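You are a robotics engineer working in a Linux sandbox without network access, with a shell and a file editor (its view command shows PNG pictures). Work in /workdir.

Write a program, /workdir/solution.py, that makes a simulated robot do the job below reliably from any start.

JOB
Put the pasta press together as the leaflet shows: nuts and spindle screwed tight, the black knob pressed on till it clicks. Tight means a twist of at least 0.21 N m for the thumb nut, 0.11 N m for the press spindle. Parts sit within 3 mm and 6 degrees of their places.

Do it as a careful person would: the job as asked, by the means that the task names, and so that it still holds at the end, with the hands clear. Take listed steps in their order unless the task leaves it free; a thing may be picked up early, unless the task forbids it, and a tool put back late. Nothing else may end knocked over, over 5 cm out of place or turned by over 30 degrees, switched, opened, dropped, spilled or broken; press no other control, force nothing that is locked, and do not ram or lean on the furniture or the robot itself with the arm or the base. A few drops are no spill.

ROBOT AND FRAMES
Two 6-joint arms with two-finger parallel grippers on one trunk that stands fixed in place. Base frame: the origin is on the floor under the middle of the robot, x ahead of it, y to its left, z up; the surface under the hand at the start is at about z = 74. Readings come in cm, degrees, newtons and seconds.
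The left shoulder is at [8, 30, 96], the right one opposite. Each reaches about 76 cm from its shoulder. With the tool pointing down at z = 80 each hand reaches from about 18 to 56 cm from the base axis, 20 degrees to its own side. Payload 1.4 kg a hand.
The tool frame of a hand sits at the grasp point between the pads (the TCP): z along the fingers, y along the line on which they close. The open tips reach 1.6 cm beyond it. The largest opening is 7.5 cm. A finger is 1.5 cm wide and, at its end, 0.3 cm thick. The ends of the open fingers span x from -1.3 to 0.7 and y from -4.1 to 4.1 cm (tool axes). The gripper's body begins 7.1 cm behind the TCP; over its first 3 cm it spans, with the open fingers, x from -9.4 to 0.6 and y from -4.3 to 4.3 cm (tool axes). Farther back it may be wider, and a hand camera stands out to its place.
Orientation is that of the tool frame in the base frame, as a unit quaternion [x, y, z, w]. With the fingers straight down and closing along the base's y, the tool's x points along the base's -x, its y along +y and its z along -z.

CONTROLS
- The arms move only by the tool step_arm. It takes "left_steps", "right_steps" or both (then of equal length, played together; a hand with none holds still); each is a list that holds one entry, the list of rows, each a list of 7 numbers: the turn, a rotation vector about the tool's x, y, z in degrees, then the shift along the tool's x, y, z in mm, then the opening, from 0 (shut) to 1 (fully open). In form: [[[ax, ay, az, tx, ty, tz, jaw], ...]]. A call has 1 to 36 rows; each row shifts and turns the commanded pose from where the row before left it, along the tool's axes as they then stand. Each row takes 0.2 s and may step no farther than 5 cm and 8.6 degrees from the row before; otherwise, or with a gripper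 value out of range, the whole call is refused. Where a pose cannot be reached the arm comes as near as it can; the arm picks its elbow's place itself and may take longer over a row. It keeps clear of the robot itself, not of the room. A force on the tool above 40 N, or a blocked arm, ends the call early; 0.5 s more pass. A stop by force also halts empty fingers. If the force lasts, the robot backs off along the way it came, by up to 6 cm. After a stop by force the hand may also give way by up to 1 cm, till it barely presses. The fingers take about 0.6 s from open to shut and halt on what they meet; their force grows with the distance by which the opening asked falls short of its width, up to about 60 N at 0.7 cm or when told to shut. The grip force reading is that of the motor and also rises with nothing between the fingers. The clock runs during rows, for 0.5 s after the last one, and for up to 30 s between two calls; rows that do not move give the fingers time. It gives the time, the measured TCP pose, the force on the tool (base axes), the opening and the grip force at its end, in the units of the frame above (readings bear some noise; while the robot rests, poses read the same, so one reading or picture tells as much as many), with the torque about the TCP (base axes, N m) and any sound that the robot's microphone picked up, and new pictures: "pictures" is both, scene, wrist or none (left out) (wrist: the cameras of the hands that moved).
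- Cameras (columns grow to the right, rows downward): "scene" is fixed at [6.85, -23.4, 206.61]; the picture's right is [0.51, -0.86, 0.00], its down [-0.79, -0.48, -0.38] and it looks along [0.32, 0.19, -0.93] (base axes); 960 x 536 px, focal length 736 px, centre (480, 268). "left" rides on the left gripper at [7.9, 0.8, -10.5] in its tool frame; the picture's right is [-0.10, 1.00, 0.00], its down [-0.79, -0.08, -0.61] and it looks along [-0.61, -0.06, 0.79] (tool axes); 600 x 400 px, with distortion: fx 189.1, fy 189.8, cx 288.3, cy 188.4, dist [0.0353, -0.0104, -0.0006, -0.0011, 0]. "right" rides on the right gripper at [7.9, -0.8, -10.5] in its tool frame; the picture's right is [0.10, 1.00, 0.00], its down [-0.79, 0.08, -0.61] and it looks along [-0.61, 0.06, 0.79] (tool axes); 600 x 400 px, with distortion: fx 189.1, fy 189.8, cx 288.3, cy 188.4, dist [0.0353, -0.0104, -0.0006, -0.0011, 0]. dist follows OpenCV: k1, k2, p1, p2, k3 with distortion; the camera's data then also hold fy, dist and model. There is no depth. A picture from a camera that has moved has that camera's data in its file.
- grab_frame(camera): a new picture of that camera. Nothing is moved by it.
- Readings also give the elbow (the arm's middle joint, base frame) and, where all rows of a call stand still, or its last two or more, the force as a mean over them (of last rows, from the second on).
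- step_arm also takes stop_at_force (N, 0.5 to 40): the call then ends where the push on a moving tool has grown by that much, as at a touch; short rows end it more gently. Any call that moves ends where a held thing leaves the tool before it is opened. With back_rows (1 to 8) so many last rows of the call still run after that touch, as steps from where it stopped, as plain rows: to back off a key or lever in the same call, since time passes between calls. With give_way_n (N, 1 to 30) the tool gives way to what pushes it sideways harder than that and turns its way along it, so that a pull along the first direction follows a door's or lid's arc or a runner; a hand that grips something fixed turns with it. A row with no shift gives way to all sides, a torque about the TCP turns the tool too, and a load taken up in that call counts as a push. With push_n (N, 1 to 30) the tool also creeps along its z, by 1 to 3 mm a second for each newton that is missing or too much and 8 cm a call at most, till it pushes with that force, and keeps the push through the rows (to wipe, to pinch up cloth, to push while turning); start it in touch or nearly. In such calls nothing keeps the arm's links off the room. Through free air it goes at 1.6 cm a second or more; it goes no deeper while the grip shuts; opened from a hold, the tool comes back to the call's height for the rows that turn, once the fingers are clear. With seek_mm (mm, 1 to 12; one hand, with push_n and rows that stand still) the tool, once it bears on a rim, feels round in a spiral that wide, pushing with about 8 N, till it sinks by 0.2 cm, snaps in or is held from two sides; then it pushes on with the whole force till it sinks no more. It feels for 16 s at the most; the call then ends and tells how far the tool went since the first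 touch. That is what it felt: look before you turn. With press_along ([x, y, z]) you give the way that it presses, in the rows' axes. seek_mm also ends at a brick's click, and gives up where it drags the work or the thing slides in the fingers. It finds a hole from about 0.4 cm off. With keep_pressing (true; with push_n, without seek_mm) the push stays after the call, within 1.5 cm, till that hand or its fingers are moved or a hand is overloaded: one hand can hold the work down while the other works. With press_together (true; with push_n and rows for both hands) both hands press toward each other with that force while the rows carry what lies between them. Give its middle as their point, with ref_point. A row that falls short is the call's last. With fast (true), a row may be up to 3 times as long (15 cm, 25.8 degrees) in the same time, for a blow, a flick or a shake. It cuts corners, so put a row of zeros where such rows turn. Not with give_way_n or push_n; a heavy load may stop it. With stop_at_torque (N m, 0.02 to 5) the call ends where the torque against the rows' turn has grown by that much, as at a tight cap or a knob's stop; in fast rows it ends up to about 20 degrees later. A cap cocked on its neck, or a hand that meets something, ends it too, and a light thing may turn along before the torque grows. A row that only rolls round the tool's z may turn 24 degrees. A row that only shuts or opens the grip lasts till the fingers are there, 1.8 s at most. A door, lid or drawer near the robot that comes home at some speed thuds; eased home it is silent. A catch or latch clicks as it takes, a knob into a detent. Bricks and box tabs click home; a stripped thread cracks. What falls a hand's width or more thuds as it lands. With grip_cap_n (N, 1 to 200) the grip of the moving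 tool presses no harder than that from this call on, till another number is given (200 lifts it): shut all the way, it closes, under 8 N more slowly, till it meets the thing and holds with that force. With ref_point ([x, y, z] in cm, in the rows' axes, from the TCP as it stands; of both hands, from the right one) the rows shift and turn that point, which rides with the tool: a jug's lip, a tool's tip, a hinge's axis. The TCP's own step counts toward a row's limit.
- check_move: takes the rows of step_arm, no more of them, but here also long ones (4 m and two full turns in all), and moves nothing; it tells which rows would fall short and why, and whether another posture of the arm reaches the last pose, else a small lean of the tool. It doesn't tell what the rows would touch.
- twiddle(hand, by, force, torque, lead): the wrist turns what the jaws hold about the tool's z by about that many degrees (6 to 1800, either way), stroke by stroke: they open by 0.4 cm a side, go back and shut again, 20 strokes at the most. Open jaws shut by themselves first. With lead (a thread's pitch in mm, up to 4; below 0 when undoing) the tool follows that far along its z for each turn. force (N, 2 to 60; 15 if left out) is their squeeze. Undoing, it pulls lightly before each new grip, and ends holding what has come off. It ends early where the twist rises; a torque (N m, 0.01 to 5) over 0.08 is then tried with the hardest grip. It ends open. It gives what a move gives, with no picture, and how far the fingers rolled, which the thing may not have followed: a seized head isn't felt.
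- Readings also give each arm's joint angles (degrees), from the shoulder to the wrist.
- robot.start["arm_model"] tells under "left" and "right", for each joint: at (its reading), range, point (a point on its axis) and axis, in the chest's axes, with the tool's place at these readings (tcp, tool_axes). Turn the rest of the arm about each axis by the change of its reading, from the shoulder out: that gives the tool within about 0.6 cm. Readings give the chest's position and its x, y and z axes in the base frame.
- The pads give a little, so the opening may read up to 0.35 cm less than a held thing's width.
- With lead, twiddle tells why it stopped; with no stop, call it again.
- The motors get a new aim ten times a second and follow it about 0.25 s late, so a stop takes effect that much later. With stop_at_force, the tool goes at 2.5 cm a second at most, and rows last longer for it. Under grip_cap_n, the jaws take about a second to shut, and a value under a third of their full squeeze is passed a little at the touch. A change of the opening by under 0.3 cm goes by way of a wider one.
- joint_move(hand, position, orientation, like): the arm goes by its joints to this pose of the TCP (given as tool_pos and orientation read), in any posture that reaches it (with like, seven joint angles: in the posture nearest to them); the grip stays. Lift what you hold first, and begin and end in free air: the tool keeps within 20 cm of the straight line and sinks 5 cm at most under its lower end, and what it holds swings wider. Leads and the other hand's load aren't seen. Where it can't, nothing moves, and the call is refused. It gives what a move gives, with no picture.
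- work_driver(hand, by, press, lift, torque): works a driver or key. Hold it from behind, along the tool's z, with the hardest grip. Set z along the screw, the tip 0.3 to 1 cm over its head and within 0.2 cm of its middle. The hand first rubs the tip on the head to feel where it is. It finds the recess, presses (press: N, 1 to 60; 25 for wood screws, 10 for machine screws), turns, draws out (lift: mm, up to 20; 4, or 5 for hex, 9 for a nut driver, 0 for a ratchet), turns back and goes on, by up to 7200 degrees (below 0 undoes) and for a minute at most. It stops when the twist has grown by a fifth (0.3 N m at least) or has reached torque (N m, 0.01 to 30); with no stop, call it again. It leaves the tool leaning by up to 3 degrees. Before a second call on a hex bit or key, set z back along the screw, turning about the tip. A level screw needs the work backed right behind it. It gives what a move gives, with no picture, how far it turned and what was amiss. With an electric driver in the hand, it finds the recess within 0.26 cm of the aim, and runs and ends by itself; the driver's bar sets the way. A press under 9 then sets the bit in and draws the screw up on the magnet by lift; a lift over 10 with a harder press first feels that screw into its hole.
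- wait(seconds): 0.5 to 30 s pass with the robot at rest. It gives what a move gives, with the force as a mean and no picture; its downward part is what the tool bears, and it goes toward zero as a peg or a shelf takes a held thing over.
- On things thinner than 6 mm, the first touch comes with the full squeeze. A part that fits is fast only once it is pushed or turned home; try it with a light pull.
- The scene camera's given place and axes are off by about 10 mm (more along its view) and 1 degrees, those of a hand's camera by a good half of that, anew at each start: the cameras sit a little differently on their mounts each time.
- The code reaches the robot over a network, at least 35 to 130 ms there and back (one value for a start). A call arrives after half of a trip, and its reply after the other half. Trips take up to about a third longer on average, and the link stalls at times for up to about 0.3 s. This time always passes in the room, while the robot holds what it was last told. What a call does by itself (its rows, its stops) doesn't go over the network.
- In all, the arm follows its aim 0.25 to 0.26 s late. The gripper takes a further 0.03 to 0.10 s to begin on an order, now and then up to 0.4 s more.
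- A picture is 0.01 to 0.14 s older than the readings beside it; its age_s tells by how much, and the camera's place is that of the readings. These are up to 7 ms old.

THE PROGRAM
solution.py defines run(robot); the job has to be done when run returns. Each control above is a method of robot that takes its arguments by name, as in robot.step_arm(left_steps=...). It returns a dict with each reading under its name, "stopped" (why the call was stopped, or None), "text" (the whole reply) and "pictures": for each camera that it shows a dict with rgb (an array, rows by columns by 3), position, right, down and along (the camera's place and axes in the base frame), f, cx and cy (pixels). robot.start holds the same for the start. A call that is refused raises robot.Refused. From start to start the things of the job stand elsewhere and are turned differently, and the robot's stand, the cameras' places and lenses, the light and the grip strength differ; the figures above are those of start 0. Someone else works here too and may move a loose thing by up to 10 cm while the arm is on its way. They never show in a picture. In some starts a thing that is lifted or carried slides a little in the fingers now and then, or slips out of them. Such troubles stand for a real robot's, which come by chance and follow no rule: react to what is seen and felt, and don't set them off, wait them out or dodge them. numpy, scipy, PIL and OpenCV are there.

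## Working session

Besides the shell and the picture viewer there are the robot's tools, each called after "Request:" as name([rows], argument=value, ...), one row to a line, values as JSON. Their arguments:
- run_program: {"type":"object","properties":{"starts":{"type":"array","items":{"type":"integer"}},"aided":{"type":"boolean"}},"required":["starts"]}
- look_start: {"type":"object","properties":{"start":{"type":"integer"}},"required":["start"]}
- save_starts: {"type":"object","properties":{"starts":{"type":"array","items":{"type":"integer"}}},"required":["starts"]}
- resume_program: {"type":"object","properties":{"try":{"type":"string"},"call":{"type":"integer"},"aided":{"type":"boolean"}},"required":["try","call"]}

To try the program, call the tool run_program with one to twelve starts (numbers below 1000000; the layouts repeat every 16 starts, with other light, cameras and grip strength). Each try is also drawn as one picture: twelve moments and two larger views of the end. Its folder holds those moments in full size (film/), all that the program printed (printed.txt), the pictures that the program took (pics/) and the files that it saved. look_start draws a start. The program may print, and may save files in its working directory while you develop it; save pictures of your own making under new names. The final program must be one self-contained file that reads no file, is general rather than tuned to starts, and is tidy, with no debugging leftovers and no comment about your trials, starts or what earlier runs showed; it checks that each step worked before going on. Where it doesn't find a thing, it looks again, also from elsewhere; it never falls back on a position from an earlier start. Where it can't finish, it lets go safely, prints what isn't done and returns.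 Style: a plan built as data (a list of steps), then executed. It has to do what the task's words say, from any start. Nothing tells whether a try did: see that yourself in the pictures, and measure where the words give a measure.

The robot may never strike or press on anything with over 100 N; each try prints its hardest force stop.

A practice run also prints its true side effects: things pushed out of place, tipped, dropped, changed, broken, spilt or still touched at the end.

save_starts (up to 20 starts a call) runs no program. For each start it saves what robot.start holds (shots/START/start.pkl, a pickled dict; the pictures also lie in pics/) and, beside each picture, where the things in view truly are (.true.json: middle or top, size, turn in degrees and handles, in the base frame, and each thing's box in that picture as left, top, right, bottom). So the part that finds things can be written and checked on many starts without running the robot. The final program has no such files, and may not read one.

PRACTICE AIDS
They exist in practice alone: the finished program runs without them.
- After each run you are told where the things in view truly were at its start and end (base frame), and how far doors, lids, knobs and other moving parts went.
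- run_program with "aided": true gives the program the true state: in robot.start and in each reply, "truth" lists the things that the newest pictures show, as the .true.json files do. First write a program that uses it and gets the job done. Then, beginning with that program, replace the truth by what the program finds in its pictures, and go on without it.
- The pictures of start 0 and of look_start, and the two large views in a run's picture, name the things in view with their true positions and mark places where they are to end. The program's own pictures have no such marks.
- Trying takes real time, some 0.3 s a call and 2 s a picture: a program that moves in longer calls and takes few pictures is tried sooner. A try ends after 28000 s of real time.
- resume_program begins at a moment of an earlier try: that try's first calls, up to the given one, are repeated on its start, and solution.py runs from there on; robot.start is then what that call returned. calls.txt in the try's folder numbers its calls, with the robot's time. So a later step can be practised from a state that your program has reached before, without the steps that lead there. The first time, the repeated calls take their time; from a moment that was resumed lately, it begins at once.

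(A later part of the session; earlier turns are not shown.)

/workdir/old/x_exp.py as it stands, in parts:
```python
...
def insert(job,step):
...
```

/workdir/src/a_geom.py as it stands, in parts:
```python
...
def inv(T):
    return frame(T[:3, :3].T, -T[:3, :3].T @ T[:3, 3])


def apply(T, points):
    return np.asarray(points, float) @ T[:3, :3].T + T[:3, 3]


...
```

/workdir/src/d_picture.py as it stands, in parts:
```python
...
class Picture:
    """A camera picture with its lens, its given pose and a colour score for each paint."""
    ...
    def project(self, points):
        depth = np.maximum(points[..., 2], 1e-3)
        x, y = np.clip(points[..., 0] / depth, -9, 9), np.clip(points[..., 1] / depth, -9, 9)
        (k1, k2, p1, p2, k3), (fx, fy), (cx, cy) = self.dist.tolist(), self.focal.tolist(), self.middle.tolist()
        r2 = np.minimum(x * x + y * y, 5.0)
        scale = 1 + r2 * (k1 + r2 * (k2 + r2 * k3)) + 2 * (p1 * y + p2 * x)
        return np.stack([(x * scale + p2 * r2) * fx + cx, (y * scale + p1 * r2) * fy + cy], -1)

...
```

Request:
run_program(starts=[100,101,102,103,104,105,106,107,108,109,110,111])

```text
start 100: the program ran to its end; ended at 1880 s after 805 calls; force stops 0; side effects: none; picture: runs/045_start100/film.png
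truly, at the start (base frame, cm): pasta die middle [39.3, 7.0, 75.0], turned -73.0 degrees; press barrel middle [47.0, 30.2, 78.2], turned -125.0 degrees; press piston middle [45.6, 18.3, 76.1], turned -124.0 degrees; press yoke middle [43.6, -22.4, 75.1], turned -58.0 degrees; hand wheel middle [63.6, -21.4, 75.1], turned -110.0 degrees; thumb nut middle [48.7, 8.2, 74.8], turned -81.0 degrees; thumb nut middle [53.0, -23.9, 74.8], turned -101.0 degrees; spindle knob middle [53.6, 7.1, 75.0], turned -79.0 degrees; leaflet middle [75.4, 9.0, 87.3], turned -92.0 degrees
truly, at the end (base frame, cm): press barrel middle [50.1, -5.1, 83.9], turned -125.0 degrees; press piston middle [50.1, -5.1, 83.1], turned -108.0 degrees; press yoke middle [50.0, -5.0, 89.3], turned 90.0 degrees; hand wheel middle [50.0, -5.0, 94.2], turned -65.0 degrees; thumb nut middle [50.0, 0.2, 90.8], turned -73.0 degrees; thumb nut middle [50.0, -10.2, 90.8], turned -122.0 degrees; press spindle middle [50.0, -5.0, 90.9], turned -65.0 degrees; spindle knob middle [50.0, -5.0, 96.5], turned -94.0 degrees
The right nut is tight, at 0.46 N m.
The left nut is tight, at 0.57 N m.
The right nut is tight, at 0.40 N m.
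The spindle is tight, at 0.64 N m.
The knob has clicked on.
The pasta press is put together.

start 101: the program ran to its end; ended at 2300 s after 944 calls; force stops 0; side effects: none; picture: runs/045_start101/film.png
truly, at the start (base frame, cm): pasta die middle [45.5, 8.4, 75.0], turned -99.0 degrees; press barrel middle [58.1, 26.1, 78.2], turned -92.0 degrees; press piston middle [48.3, 19.0, 76.1], turned -100.0 degrees; press yoke middle [37.1, -16.2, 75.1], turned -87.0 degrees; hand wheel middle [58.1, -29.9, 75.1], turned -92.0 degrees; thumb nut middle [53.9, 10.8, 74.8], turned -85.0 degrees; thumb nut middle [47.0, -20.7, 74.8], turned -72.0 degrees; spindle knob middle [59.6, 17.7, 75.0], turned -94.0 degrees; leaflet middle [76.9, -10.2, 87.3], turned -85.0 degrees
truly, at the end (base frame, cm): press barrel middle [50.0, -5.0, 83.9], turned -87.0 degrees; press piston middle [50.0, -4.9, 83.1], turned -85.0 degrees; press yoke middle [50.0, -5.1, 89.3], turned -90.0 degrees; hand wheel middle [50.0, -5.1, 94.2], turned -46.0 degrees; thumb nut middle [50.0, 0.2, 90.8], turned -73.0 degrees; thumb nut middle [50.0, -10.2, 90.8], turned -117.0 degrees; press spindle middle [50.0, -5.1, 90.9], turned -46.0 degrees; spindle knob middle [50.0, -5.1, 96.5], turned -127.0 degrees
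Trouble in the step 'lay the die in the base': the die slipped out of the fingers.
Trouble in the step 'lay the die in the base': the die slipped out of the fingers.
Trouble in the step 'lay the die in the base': the die does not rest in its place.
Trouble in the step 'lay the die in the base': the die is not seen where it was.
Trouble in the step 'set the left nut on its post': the nut slipped out of the fingers.
The right nut is tight, at 0.58 N m.
The left nut is tight, at 0.39 N m.
The right nut is tight, at 0.75 N m.
The spindle is tight, at 0.46 N m.
Trouble in the step 'put the wheel on the spindle': the wheel slipped out of the fingers.
The knob has clicked on.
The pasta press is put together.

start 102: the program ran to its end; ended at 1802 s after 772 calls; force stops 0; side effects: none; picture: runs/045_start102/film.png
truly, at the start (base frame, cm): pasta die middle [47.7, 11.2, 75.0], turned -74.0 degrees; press barrel middle [65.9, 13.6, 78.2], turned -73.0 degrees; press piston middle [37.0, 14.6, 76.1], turned -72.0 degrees; press yoke middle [38.7, -14.6, 75.1], turned -92.0 degrees; hand wheel middle [57.8, -28.8, 75.1], turned -85.0 degrees; thumb nut middle [61.4, 6.5, 74.8], turned -83.0 degrees; thumb nut middle [52.7, -18.3, 74.8], turned -60.0 degrees; press spindle middle [48.5, -38.0, 80.3], turned -90.0 degrees; spindle knob middle [47.4, 18.0, 75.0], turned -89.0 degrees; leaflet middle [80.6, -14.5, 87.3], turned -71.0 degrees
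truly, at the end (base frame, cm): press barrel middle [50.0, -5.0, 83.9], turned -58.0 degrees; press yoke middle [50.0, -5.0, 89.3], turned -90.0 degrees; hand wheel middle [50.0, -5.0, 94.2], turned -45.0 degrees; thumb nut middle [50.0, 0.2, 90.8], turned -121.0 degrees; thumb nut middle [50.0, -10.2, 90.8], turned -82.0 degrees; press spindle middle [50.0, -5.0, 90.9], turned -45.0 degrees; spindle knob middle [50.0, -5.0, 96.5], turned -93.0 degrees
Trouble in the step 'lay the die in the base': the die is not seen where it was.
The right nut is tight, at 0.46 N m.
The left nut is tight, at 0.42 N m.
The right nut is tight, at 0.54 N m.
The spindle is tight, at 0.64 N m.
The knob has clicked on.
The pasta press is put together.

start 103: the program ran to its end; ended at 1795 s after 799 calls; force stops 0; side effects: none; picture: runs/045_start103/film.png
truly, at the start (base frame, cm): pasta die middle [34.6, -1.2, 75.0], turned -113.0 degrees; press barrel middle [54.8, 25.9, 78.2], turned -54.0 degrees; press piston middle [41.1, 13.3, 76.1], turned -75.0 degrees; press yoke middle [39.9, -18.8, 75.1], turned -69.0 degrees; hand wheel middle [64.2, -26.5, 75.1], turned -101.0 degrees; thumb nut middle [51.3, 11.3, 74.8], turned -114.0 degrees; thumb nut middle [51.1, -22.6, 74.8], turned -54.0 degrees; spindle knob middle [56.6, 14.6, 75.0], turned -86.0 degrees; leaflet middle [76.0, 5.7, 87.3], turned -73.0 degrees
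truly, at the end (base frame, cm): press barrel middle [50.0, -5.0, 83.9], turned -48.0 degrees; press yoke middle [50.0, -5.1, 89.3], turned 90.0 degrees; hand wheel middle [50.0, -5.1, 94.2], turned -45.0 degrees; thumb nut middle [50.0, 0.2, 90.8], turned -159.0 degrees; thumb nut middle [50.0, -10.2, 90.8], turned -94.0 degrees; press spindle middle [50.0, -5.1, 90.9], turned -45.0 degrees; spindle knob middle [50.0, -5.1, 96.5], turned -119.0 degrees
The right nut is tight, at 0.72 N m.
The left nut is tight, at 0.50 N m.
The right nut is tight, at 0.70 N m.
The spindle is tight, at 0.46 N m.
The knob has clicked on.
The pasta press is put together.

start 104: the program ran to its end; ended at 1740 s after 765 calls; force stops 0; side effects: none; picture: runs/045_start104/film.png
truly, at the start (base frame, cm): pasta die middle [36.5, 6.2, 75.0], turned -103.0 degrees; press barrel middle [44.4, 29.9, 78.2], turned -91.0 degrees; press piston middle [40.9, 17.4, 76.1], turned -67.0 degrees; press yoke middle [37.4, -26.3, 75.1], turned -87.0 degrees; hand wheel middle [57.6, -27.4, 75.1], turned -99.0 degrees; thumb nut middle [59.7, 6.4, 74.8], turned -122.0 degrees; thumb nut middle [48.8, -23.5, 74.8], turned -108.0 degrees; press spindle middle [48.5, -38.0, 80.3], turned -90.0 degrees; spindle knob middle [57.7, 15.3, 75.0], turned -74.0 degrees; leaflet middle [76.7, -13.7, 87.3], turned -85.0 degrees
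truly, at the end (base frame, cm): press barrel middle [50.0, -5.1, 83.9], turned -91.0 degrees; press piston middle [50.0, -5.2, 83.1], turned -47.0 degrees; press yoke middle [50.0, -5.0, 89.3], turned -90.0 degrees; hand wheel middle [50.0, -5.0, 94.2], turned -111.0 degrees; thumb nut middle [50.0, 0.2, 90.8], turned -162.0 degrees; thumb nut middle [50.0, -10.2, 90.8], turned -134.0 degrees; press spindle middle [50.0, -5.0, 90.9], turned -50.0 degrees; spindle knob middle [50.0, -5.0, 96.5], turned -98.0 degrees
The right nut is tight, at 0.39 N m.
The left nut is tight, at 0.43 N m.
The right nut is tight, at 0.62 N m.
The spindle is tight, at 0.59 N m.
The knob has clicked on.
The pasta press is put together.

start 105: the program ran to its end; ended at 1753 s after 772 calls; force stops 0; side effects: none; picture: runs/045_start105/film.png
truly, at the start (base frame, cm): pasta die middle [48.5, 10.4, 75.0], turned -78.0 degrees; press barrel middle [59.4, 22.3, 78.2], turned -88.0 degrees; press piston middle [47.1, 19.9, 76.1], turned -60.0 degrees; press yoke middle [43.6, -23.9, 75.1], turned -101.0 degrees; hand wheel middle [55.7, -27.5, 75.1], turned -85.0 degrees; thumb nut middle [59.2, 5.1, 74.8], turned -99.0 degrees; thumb nut middle [51.3, -17.9, 74.8], turned -98.0 degrees; press spindle middle [48.5, -38.0, 80.3], turned -90.0 degrees; spindle knob middle [54.7, 15.9, 75.0], turned -107.0 degrees; leaflet middle [72.9, -9.1, 87.3], turned -88.0 degrees
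truly, at the end (base frame, cm): press barrel middle [50.0, -5.0, 83.9], turned -78.0 degrees; press piston middle [49.9, -5.1, 83.1], turned -44.0 degrees; press yoke middle [50.0, -5.1, 89.3], turned -90.0 degrees; hand wheel middle [50.0, -5.1, 94.2], turned -48.0 degrees; thumb nut middle [50.0, 0.2, 90.8], turned -119.0 degrees; thumb nut middle [50.0, -10.2, 90.8], turned -136.0 degrees; press spindle middle [50.0, -5.1, 90.9], turned -48.0 degrees; spindle knob middle [50.0, -5.1, 96.5], turned -142.0 degrees; leaflet middle [72.9, -9.1, 87.3], turned -88.0 degrees
The right nut is tight, at 0.79 N m.
The left nut is tight, at 0.43 N m.
The right nut is tight, at 0.68 N m.
The spindle is tight, at 0.60 N m.
The knob has clicked on.
The pasta press is put together.

start 106: the program ran to its end; ended at 1869 s after 788 calls; force stops 0; side effects: none; picture: runs/045_start106/film.png
truly, at the start (base frame, cm): pasta die middle [40.7, 9.2, 75.0], turned -124.0 degrees; press barrel middle [56.2, 23.9, 78.2], turned -76.0 degrees; press piston middle [49.6, 10.5, 76.1], turned -93.0 degrees; press yoke middle [44.3, -25.9, 75.1], turned -122.0 degrees; hand wheel middle [57.0, -26.9, 75.1], turned -92.0 degrees; thumb nut middle [56.0, 9.5, 74.8], turned -75.0 degrees; thumb nut middle [62.9, -12.7, 74.8], turned -76.0 degrees; press spindle middle [48.5, -38.0, 80.3], turned -90.0 degrees; spindle knob middle [57.5, 17.8, 75.0], turned -86.0 degrees
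truly, at the end (base frame, cm): press barrel middle [49.9, -5.0, 83.9], turned -72.0 degrees; press yoke middle [50.0, -5.1, 89.3], turned -90.0 degrees; hand wheel middle [50.0, -5.1, 94.2], turned -49.0 degrees; thumb nut middle [50.0, 0.2, 90.8], turned -135.0 degrees; thumb nut middle [50.0, -10.2, 90.8], turned -123.0 degrees; press spindle middle [50.0, -5.1, 90.9], turned -49.0 degrees; spindle knob middle [50.0, -5.1, 96.5], turned -119.0 degrees
The right nut is tight, at 0.93 N m.
The left nut is tight, at 0.70 N m.
The right nut is tight, at 0.64 N m.
The spindle is tight, at 0.43 N m.
The knob has clicked on.
The pasta press is put together.

start 107: the program ran to its end; ended at 1853 s after 805 calls; force stops 0; side effects: none; picture: runs/045_start107/film.png
truly, at the start (base frame, cm): pasta die middle [38.8, -0.3, 75.0], turned -107.0 degrees; press barrel middle [65.3, 12.9, 78.2], turned -109.0 degrees; press piston middle [46.3, 19.4, 76.1], turned -114.0 degrees; press yoke middle [35.2, -24.8, 75.1], turned -90.0 degrees; hand wheel middle [58.5, -31.8, 75.1], turned -92.0 degrees; thumb nut middle [58.0, 7.9, 74.8], turned -125.0 degrees; thumb nut middle [52.4, -23.8, 74.8], turned -83.0 degrees; press spindle middle [48.5, -38.0, 80.3], turned -90.0 degrees; spindle knob middle [58.2, 18.4, 75.0], turned -128.0 degrees
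truly, at the end (base frame, cm): press barrel middle [50.1, -5.1, 83.9], turned -94.0 degrees; press piston middle [50.2, -5.1, 83.1], turned -98.0 degrees; press yoke middle [50.0, -5.0, 89.3], turned -90.0 degrees; hand wheel middle [50.1, -5.0, 94.2], turned -52.0 degrees; thumb nut middle [50.0, 0.2, 90.8], turned -166.0 degrees; thumb nut middle [50.0, -10.2, 90.8], turned -113.0 degrees; press spindle middle [50.0, -5.0, 90.9], turned -52.0 degrees; spindle knob middle [50.0, -5.0, 96.5], turned -143.0 degrees
The right nut is tight, at 0.55 N m.
The left nut is tight, at 0.45 N m.
The right nut is tight, at 0.69 N m.
The spindle is tight, at 0.35 N m.
The knob has clicked on.
The pasta press is put together.

start 108: the program ran to its end; ended at 1928 s after 816 calls; force stops 0; side effects: none; picture: runs/045_start108/film.png
truly, at the start (base frame, cm): pasta die middle [48.4, 9.1, 75.0], turned -66.0 degrees; press barrel middle [64.7, 15.6, 78.2], turned -129.0 degrees; press piston middle [42.7, 18.5, 76.1], turned -99.0 degrees; press yoke middle [43.6, -23.4, 75.1], turned -73.0 degrees; hand wheel middle [57.8, -28.4, 75.1], turned -98.0 degrees; thumb nut middle [56.1, 9.1, 74.8], turned -87.0 degrees; thumb nut middle [55.4, -18.7, 74.8], turned -74.0 degrees; press spindle middle [48.5, -38.0, 80.3], turned -90.0 degrees; spindle knob middle [57.5, 14.9, 75.0], turned -64.0 degrees
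truly, at the end (base frame, cm): press barrel middle [50.0, -5.0, 83.9], turned -114.0 degrees; press piston middle [50.0, -5.1, 83.1], turned -84.0 degrees; press yoke middle [50.0, -5.0, 89.3], turned -90.0 degrees; hand wheel middle [49.9, -5.1, 94.2], turned -51.0 degrees; thumb nut middle [50.0, 0.2, 90.8], turned 151.0 degrees; thumb nut middle [50.0, -10.2, 90.8], turned -119.0 degrees; press spindle middle [50.0, -5.0, 90.9], turned -50.0 degrees; spindle knob middle [50.0, -5.1, 96.5], turned -97.0 degrees
Trouble in the step 'set the left nut on its post': the nut slipped out of the fingers.
Trouble in the step 'set the left nut on its post': the left nut lay so that it had to be turned first.
The right nut is tight, at 0.63 N m.
The left nut is tight, at 0.52 N m.
The right nut is tight, at 0.81 N m.
The spindle is tight, at 0.46 N m.
The knob has clicked on.
The pasta press is put together.

start 109: the program ran to its end; ended at 1833 s after 774 calls; force stops 0; side effects: none; picture: runs/045_start109/film.png
truly, at the start (base frame, cm): pasta die middle [47.1, 15.0, 75.0], turned -90.0 degrees; press barrel middle [48.6, 33.0, 78.2], turned -77.0 degrees; press piston middle [38.8, 11.6, 76.1], turned -80.0 degrees; press yoke middle [33.5, -15.4, 75.1], turned -106.0 degrees; hand wheel middle [44.7, -18.9, 75.1], turned -101.0 degrees; thumb nut middle [58.8, 11.0, 74.8], turned -66.0 degrees; thumb nut middle [53.7, -14.7, 74.8], turned -92.0 degrees; press spindle middle [48.5, -33.0, 80.3], turned -90.0 degrees; spindle knob middle [65.7, 20.5, 75.0], turned -100.0 degrees
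truly, at the end (base frame, cm): press barrel middle [50.1, 0.0, 83.9], turned -80.0 degrees; press yoke middle [50.0, 0.0, 89.3], turned -90.0 degrees; hand wheel middle [50.0, 0.0, 94.2], turned -49.0 degrees; thumb nut middle [50.0, 5.2, 90.8], turned -91.0 degrees; thumb nut middle [50.0, -5.2, 90.8], turned -136.0 degrees; press spindle middle [50.0, 0.0, 90.9], turned -49.0 degrees; spindle knob middle [50.0, 0.0, 96.5], turned -114.0 degrees
Trouble in the step 'lay the die in the base': the die does not rest in its place.
The right nut is tight, at 0.59 N m.
The left nut is tight, at 0.45 N m.
The right nut is tight, at 1.12 N m.
The spindle is tight, at 0.55 N m.
The knob has clicked on.
The pasta press is put together.

start 110: the program ran to its end; ended at 1779 s after 802 calls; force stops 0; side effects: none; picture: runs/045_start110/film.png
truly, at the start (base frame, cm): pasta die middle [34.8, -0.8, 75.0], turned -70.0 degrees; press barrel middle [58.6, 27.7, 78.2], turned -62.0 degrees; press piston middle [42.0, 19.1, 76.1], turned -56.0 degrees; press yoke middle [39.9, -27.5, 75.1], turned -127.0 degrees; hand wheel middle [63.6, -17.0, 75.1], turned -57.0 degrees; thumb nut middle [44.6, 12.1, 74.8], turned -86.0 degrees; thumb nut middle [51.6, -23.6, 74.8], turned -108.0 degrees; press spindle middle [48.5, -38.0, 80.3], turned -90.0 degrees; spindle knob middle [53.3, 12.4, 75.0], turned -109.0 degrees
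truly, at the end (base frame, cm): press barrel middle [50.1, -5.1, 83.9], turned -58.0 degrees; press yoke middle [50.0, -5.1, 89.3], turned -90.0 degrees; hand wheel middle [50.0, -5.0, 94.2], turned -45.0 degrees; thumb nut middle [50.0, 0.2, 90.8], turned -119.0 degrees; thumb nut middle [50.0, -10.2, 90.8], turned -140.0 degrees; press spindle middle [50.0, -5.1, 90.9], turned -45.0 degrees; spindle knob middle [50.0, -5.1, 96.5], turned -117.0 degrees
The right nut is tight, at 0.54 N m.
The left nut is tight, at 0.48 N m.
The right nut is tight, at 0.67 N m.
The spindle is tight, at 0.73 N m.
The knob has clicked on.
The pasta press is put together.

start 111: the program ran to its end; ended at 1815 s after 799 calls; force stops 0; side effects: none; picture: runs/045_start111/film.png
truly, at the start (base frame, cm): pasta die middle [39.0, 11.7, 75.0], turned -116.0 degrees; press barrel middle [45.5, 29.5, 78.2], turned -79.0 degrees; press piston middle [47.2, 10.7, 76.1], turned -84.0 degrees; press yoke middle [41.6, -17.3, 75.1], turned -78.0 degrees; hand wheel middle [54.5, -28.5, 75.1], turned -92.0 degrees; thumb nut middle [54.6, 11.4, 74.8], turned -98.0 degrees; thumb nut middle [54.2, -19.7, 74.8], turned -70.0 degrees; press spindle middle [48.5, -38.0, 80.3], turned -90.0 degrees; spindle knob middle [52.4, 16.8, 75.0], turned -70.0 degrees; leaflet middle [78.6, -14.9, 87.3], turned -70.0 degrees
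truly, at the end (base frame, cm): press barrel middle [49.9, -5.1, 83.9], turned -80.0 degrees; press piston middle [49.9, -5.0, 83.1], turned -59.0 degrees; press yoke middle [50.1, -5.0, 89.3], turned -90.0 degrees; hand wheel middle [50.0, -5.0, 94.2], turned -65.0 degrees; thumb nut middle [50.0, 0.2, 90.8], turned -158.0 degrees; thumb nut middle [50.0, -10.2, 90.8], turned -92.0 degrees; press spindle middle [50.1, -5.0, 90.9], turned -65.0 degrees; spindle knob middle [50.0, -5.0, 96.5], turned -93.0 degrees
The right nut is tight, at 0.82 N m.
The left nut is tight, at 0.81 N m.
The right nut is tight, at 0.86 N m.
The spindle is tight, at 0.45 N m.
The knob has clicked on.
The pasta press is put together.
```

```bash
cd /workdir && cat > tmp/chk.py <<'E'
import cv2,numpy as np,json,glob,os,sys
sys.path.insert(0,'/workdir'); import solution as m
def load(f):
    d=json.load(open(f[:-3]+'json')); return d
def tcp(d):
    A=np.c_[d['right'],d['down'],d['along']]; return np.array(d['position'])+A@np.array([0,-0.2,13.1])
def crop(f,P,half,label):
    d=load(f); d['rgb']=cv2.imread(f)[...,::-1]; p=m.Picture(d); s=m.apply(m.inv(p.given),P); x,y=p.project(s); r=half*190/np.linalg.norm(s)*1.15
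    M=np.array([[-125/r,0,125+125*x/r],[0,-125/r,125+125*y/r]]); im=cv2.warpAffine(cv2.imread(f),M,(250,250),flags=cv2.INTER_CUBIC)
    cv2.putText(im,label,(4,16),0,.5,(0,255,255),1); return im
rows={'die':[],'piston':[],'nuts':[]}
for S in range(100,112):
    T={t['name']:t['centre'] for c in ('scene','left','right') for t in json.load(open(f'shots/{S%16}/pics/000_{c}.true.json'))['things']}
    B=np.array([50,0 if S%16==13 else -5,74.]); T['press spindle']=[48.5,B[1]-33,80]
    F=sorted(glob.glob(f'runs/045_start{S}/pics/*_[lr]*.png'),key=lambda f:int(os.path.basename(f).split('_')[0])); N=[int(os.path.basename(f).split('_')[0]) for f in F]
    def before(name):
        i=next(i for i,f in enumerate(F) if N.count(N[i])==1 and np.linalg.norm((tcp(load(f))-T[name])[:2])<3 and tcp(load(f))[2]<89)
        n=max(k for k in N[:i] if N.count(k)==2); return [f for f,k in zip(F,N) if k==n]
    near=lambda fs,P:min(fs,key=lambda f:np.linalg.norm((np.array(load(f)['position'])-P)[:2]))
    P=B+[0,0,6.3]; rows['die'].append(crop(near(before('press barrel'),P),P,5.5,f'{S} die'))
    P=B+[0,0,13]; rows['piston'].append(crop(near(before('press yoke'),P),P,5,f'{S} piston'))
    P=B+[0,0,17]; fs=[f for f,k in zip(F,N) if N.count(k)==2][-2:]
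    rows['nuts'].append(crop(before('press spindle')[0] if 'left' in before('press spindle')[0] else before('press spindle')[1],P,9,f'{S} nuts'))
ims=rows['die']+rows['piston']+rows['nuts']
cv2.imwrite('tmp/a.png',np.vstack([np.hstack(ims[i:i+6]) for i in range(0,36,6)]))
E
python tmp/chk.py
```

```text
(no output)
```

View /workdir/tmp/a.png

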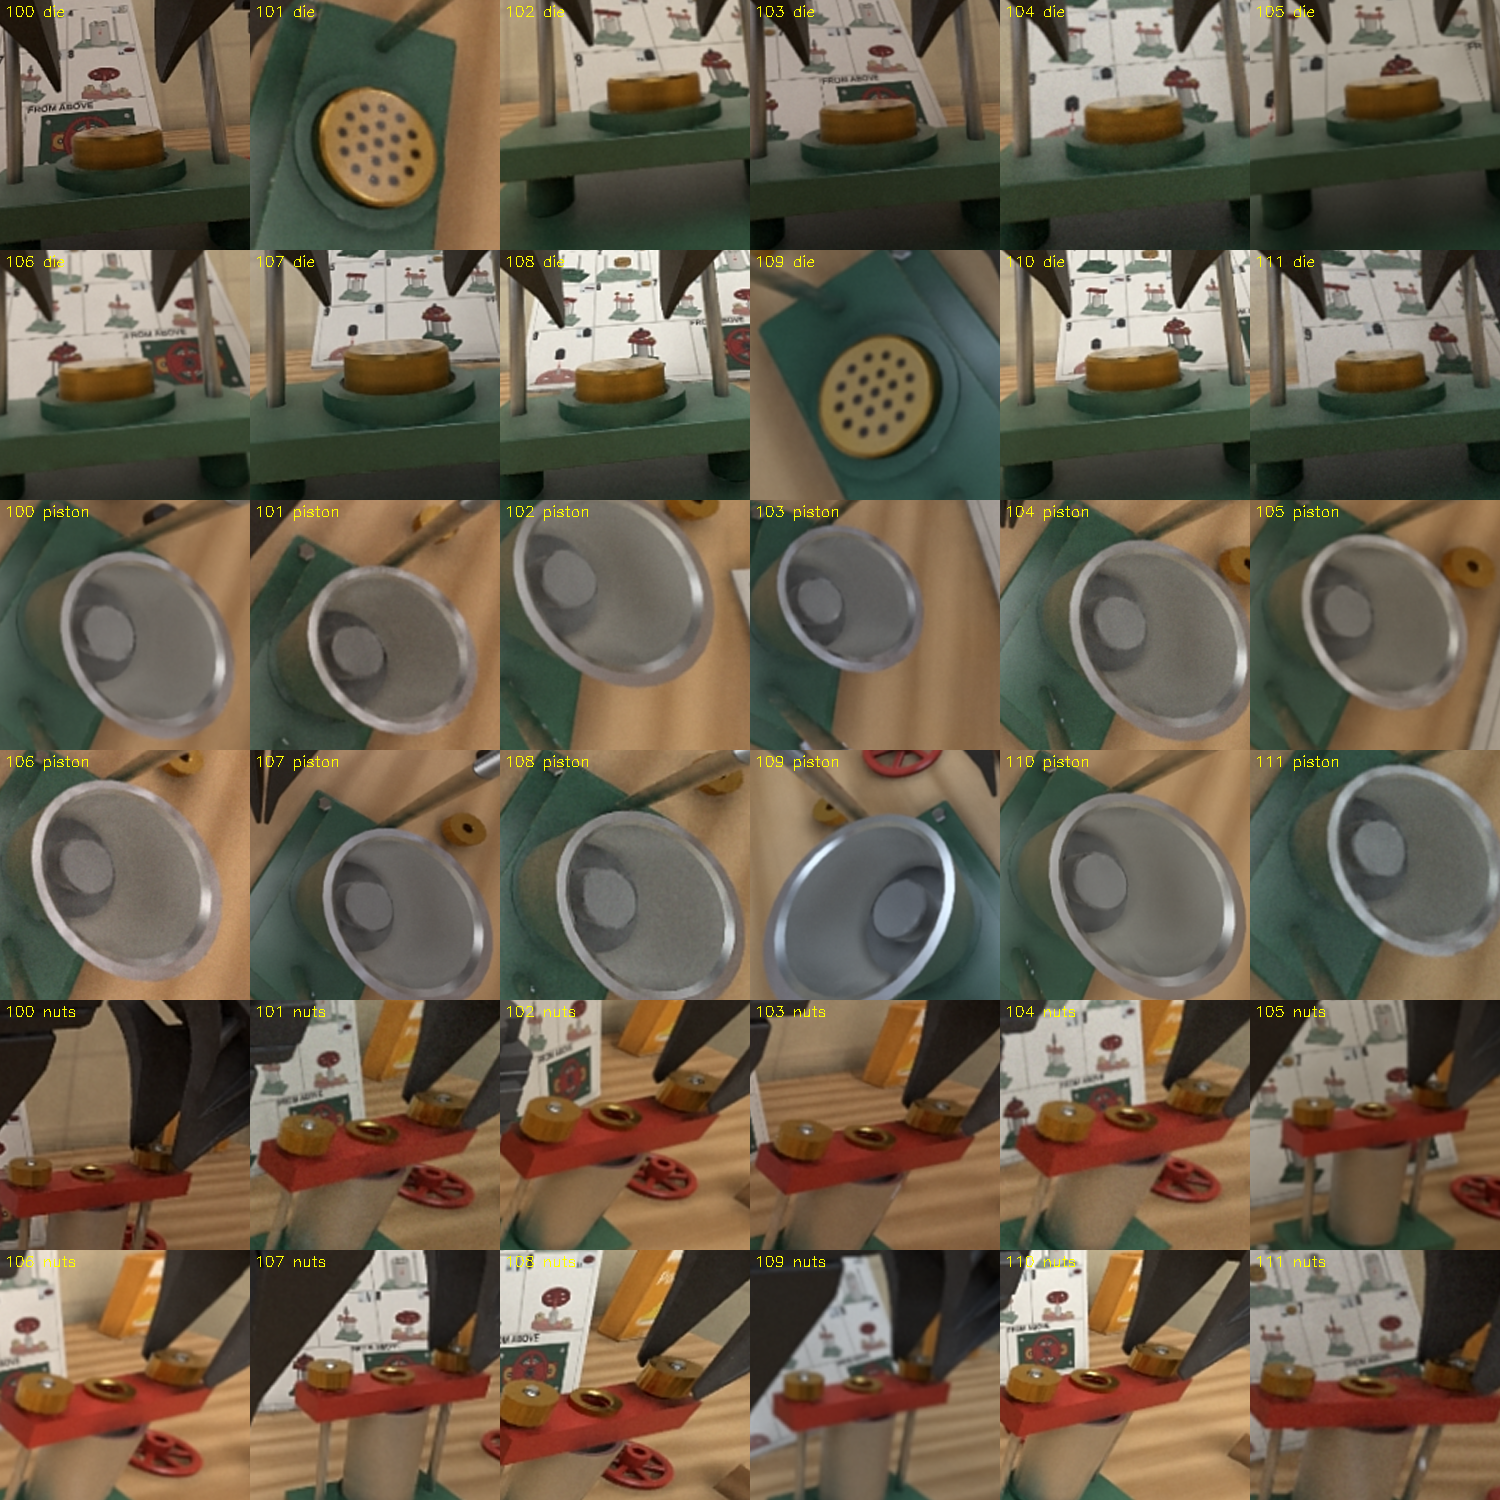

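```bash
cd /workdir && cmp solution.py old/solution_045.py && echo identical && python3 -m py_compile solution.py && echo compiles && wc -l solution.py && grep -nE "open\(|imwrite|imread|np\.load|pickle|truth|\.save\(" solution.py | head
```

```text
identical
compiles
2070 solution.py
```

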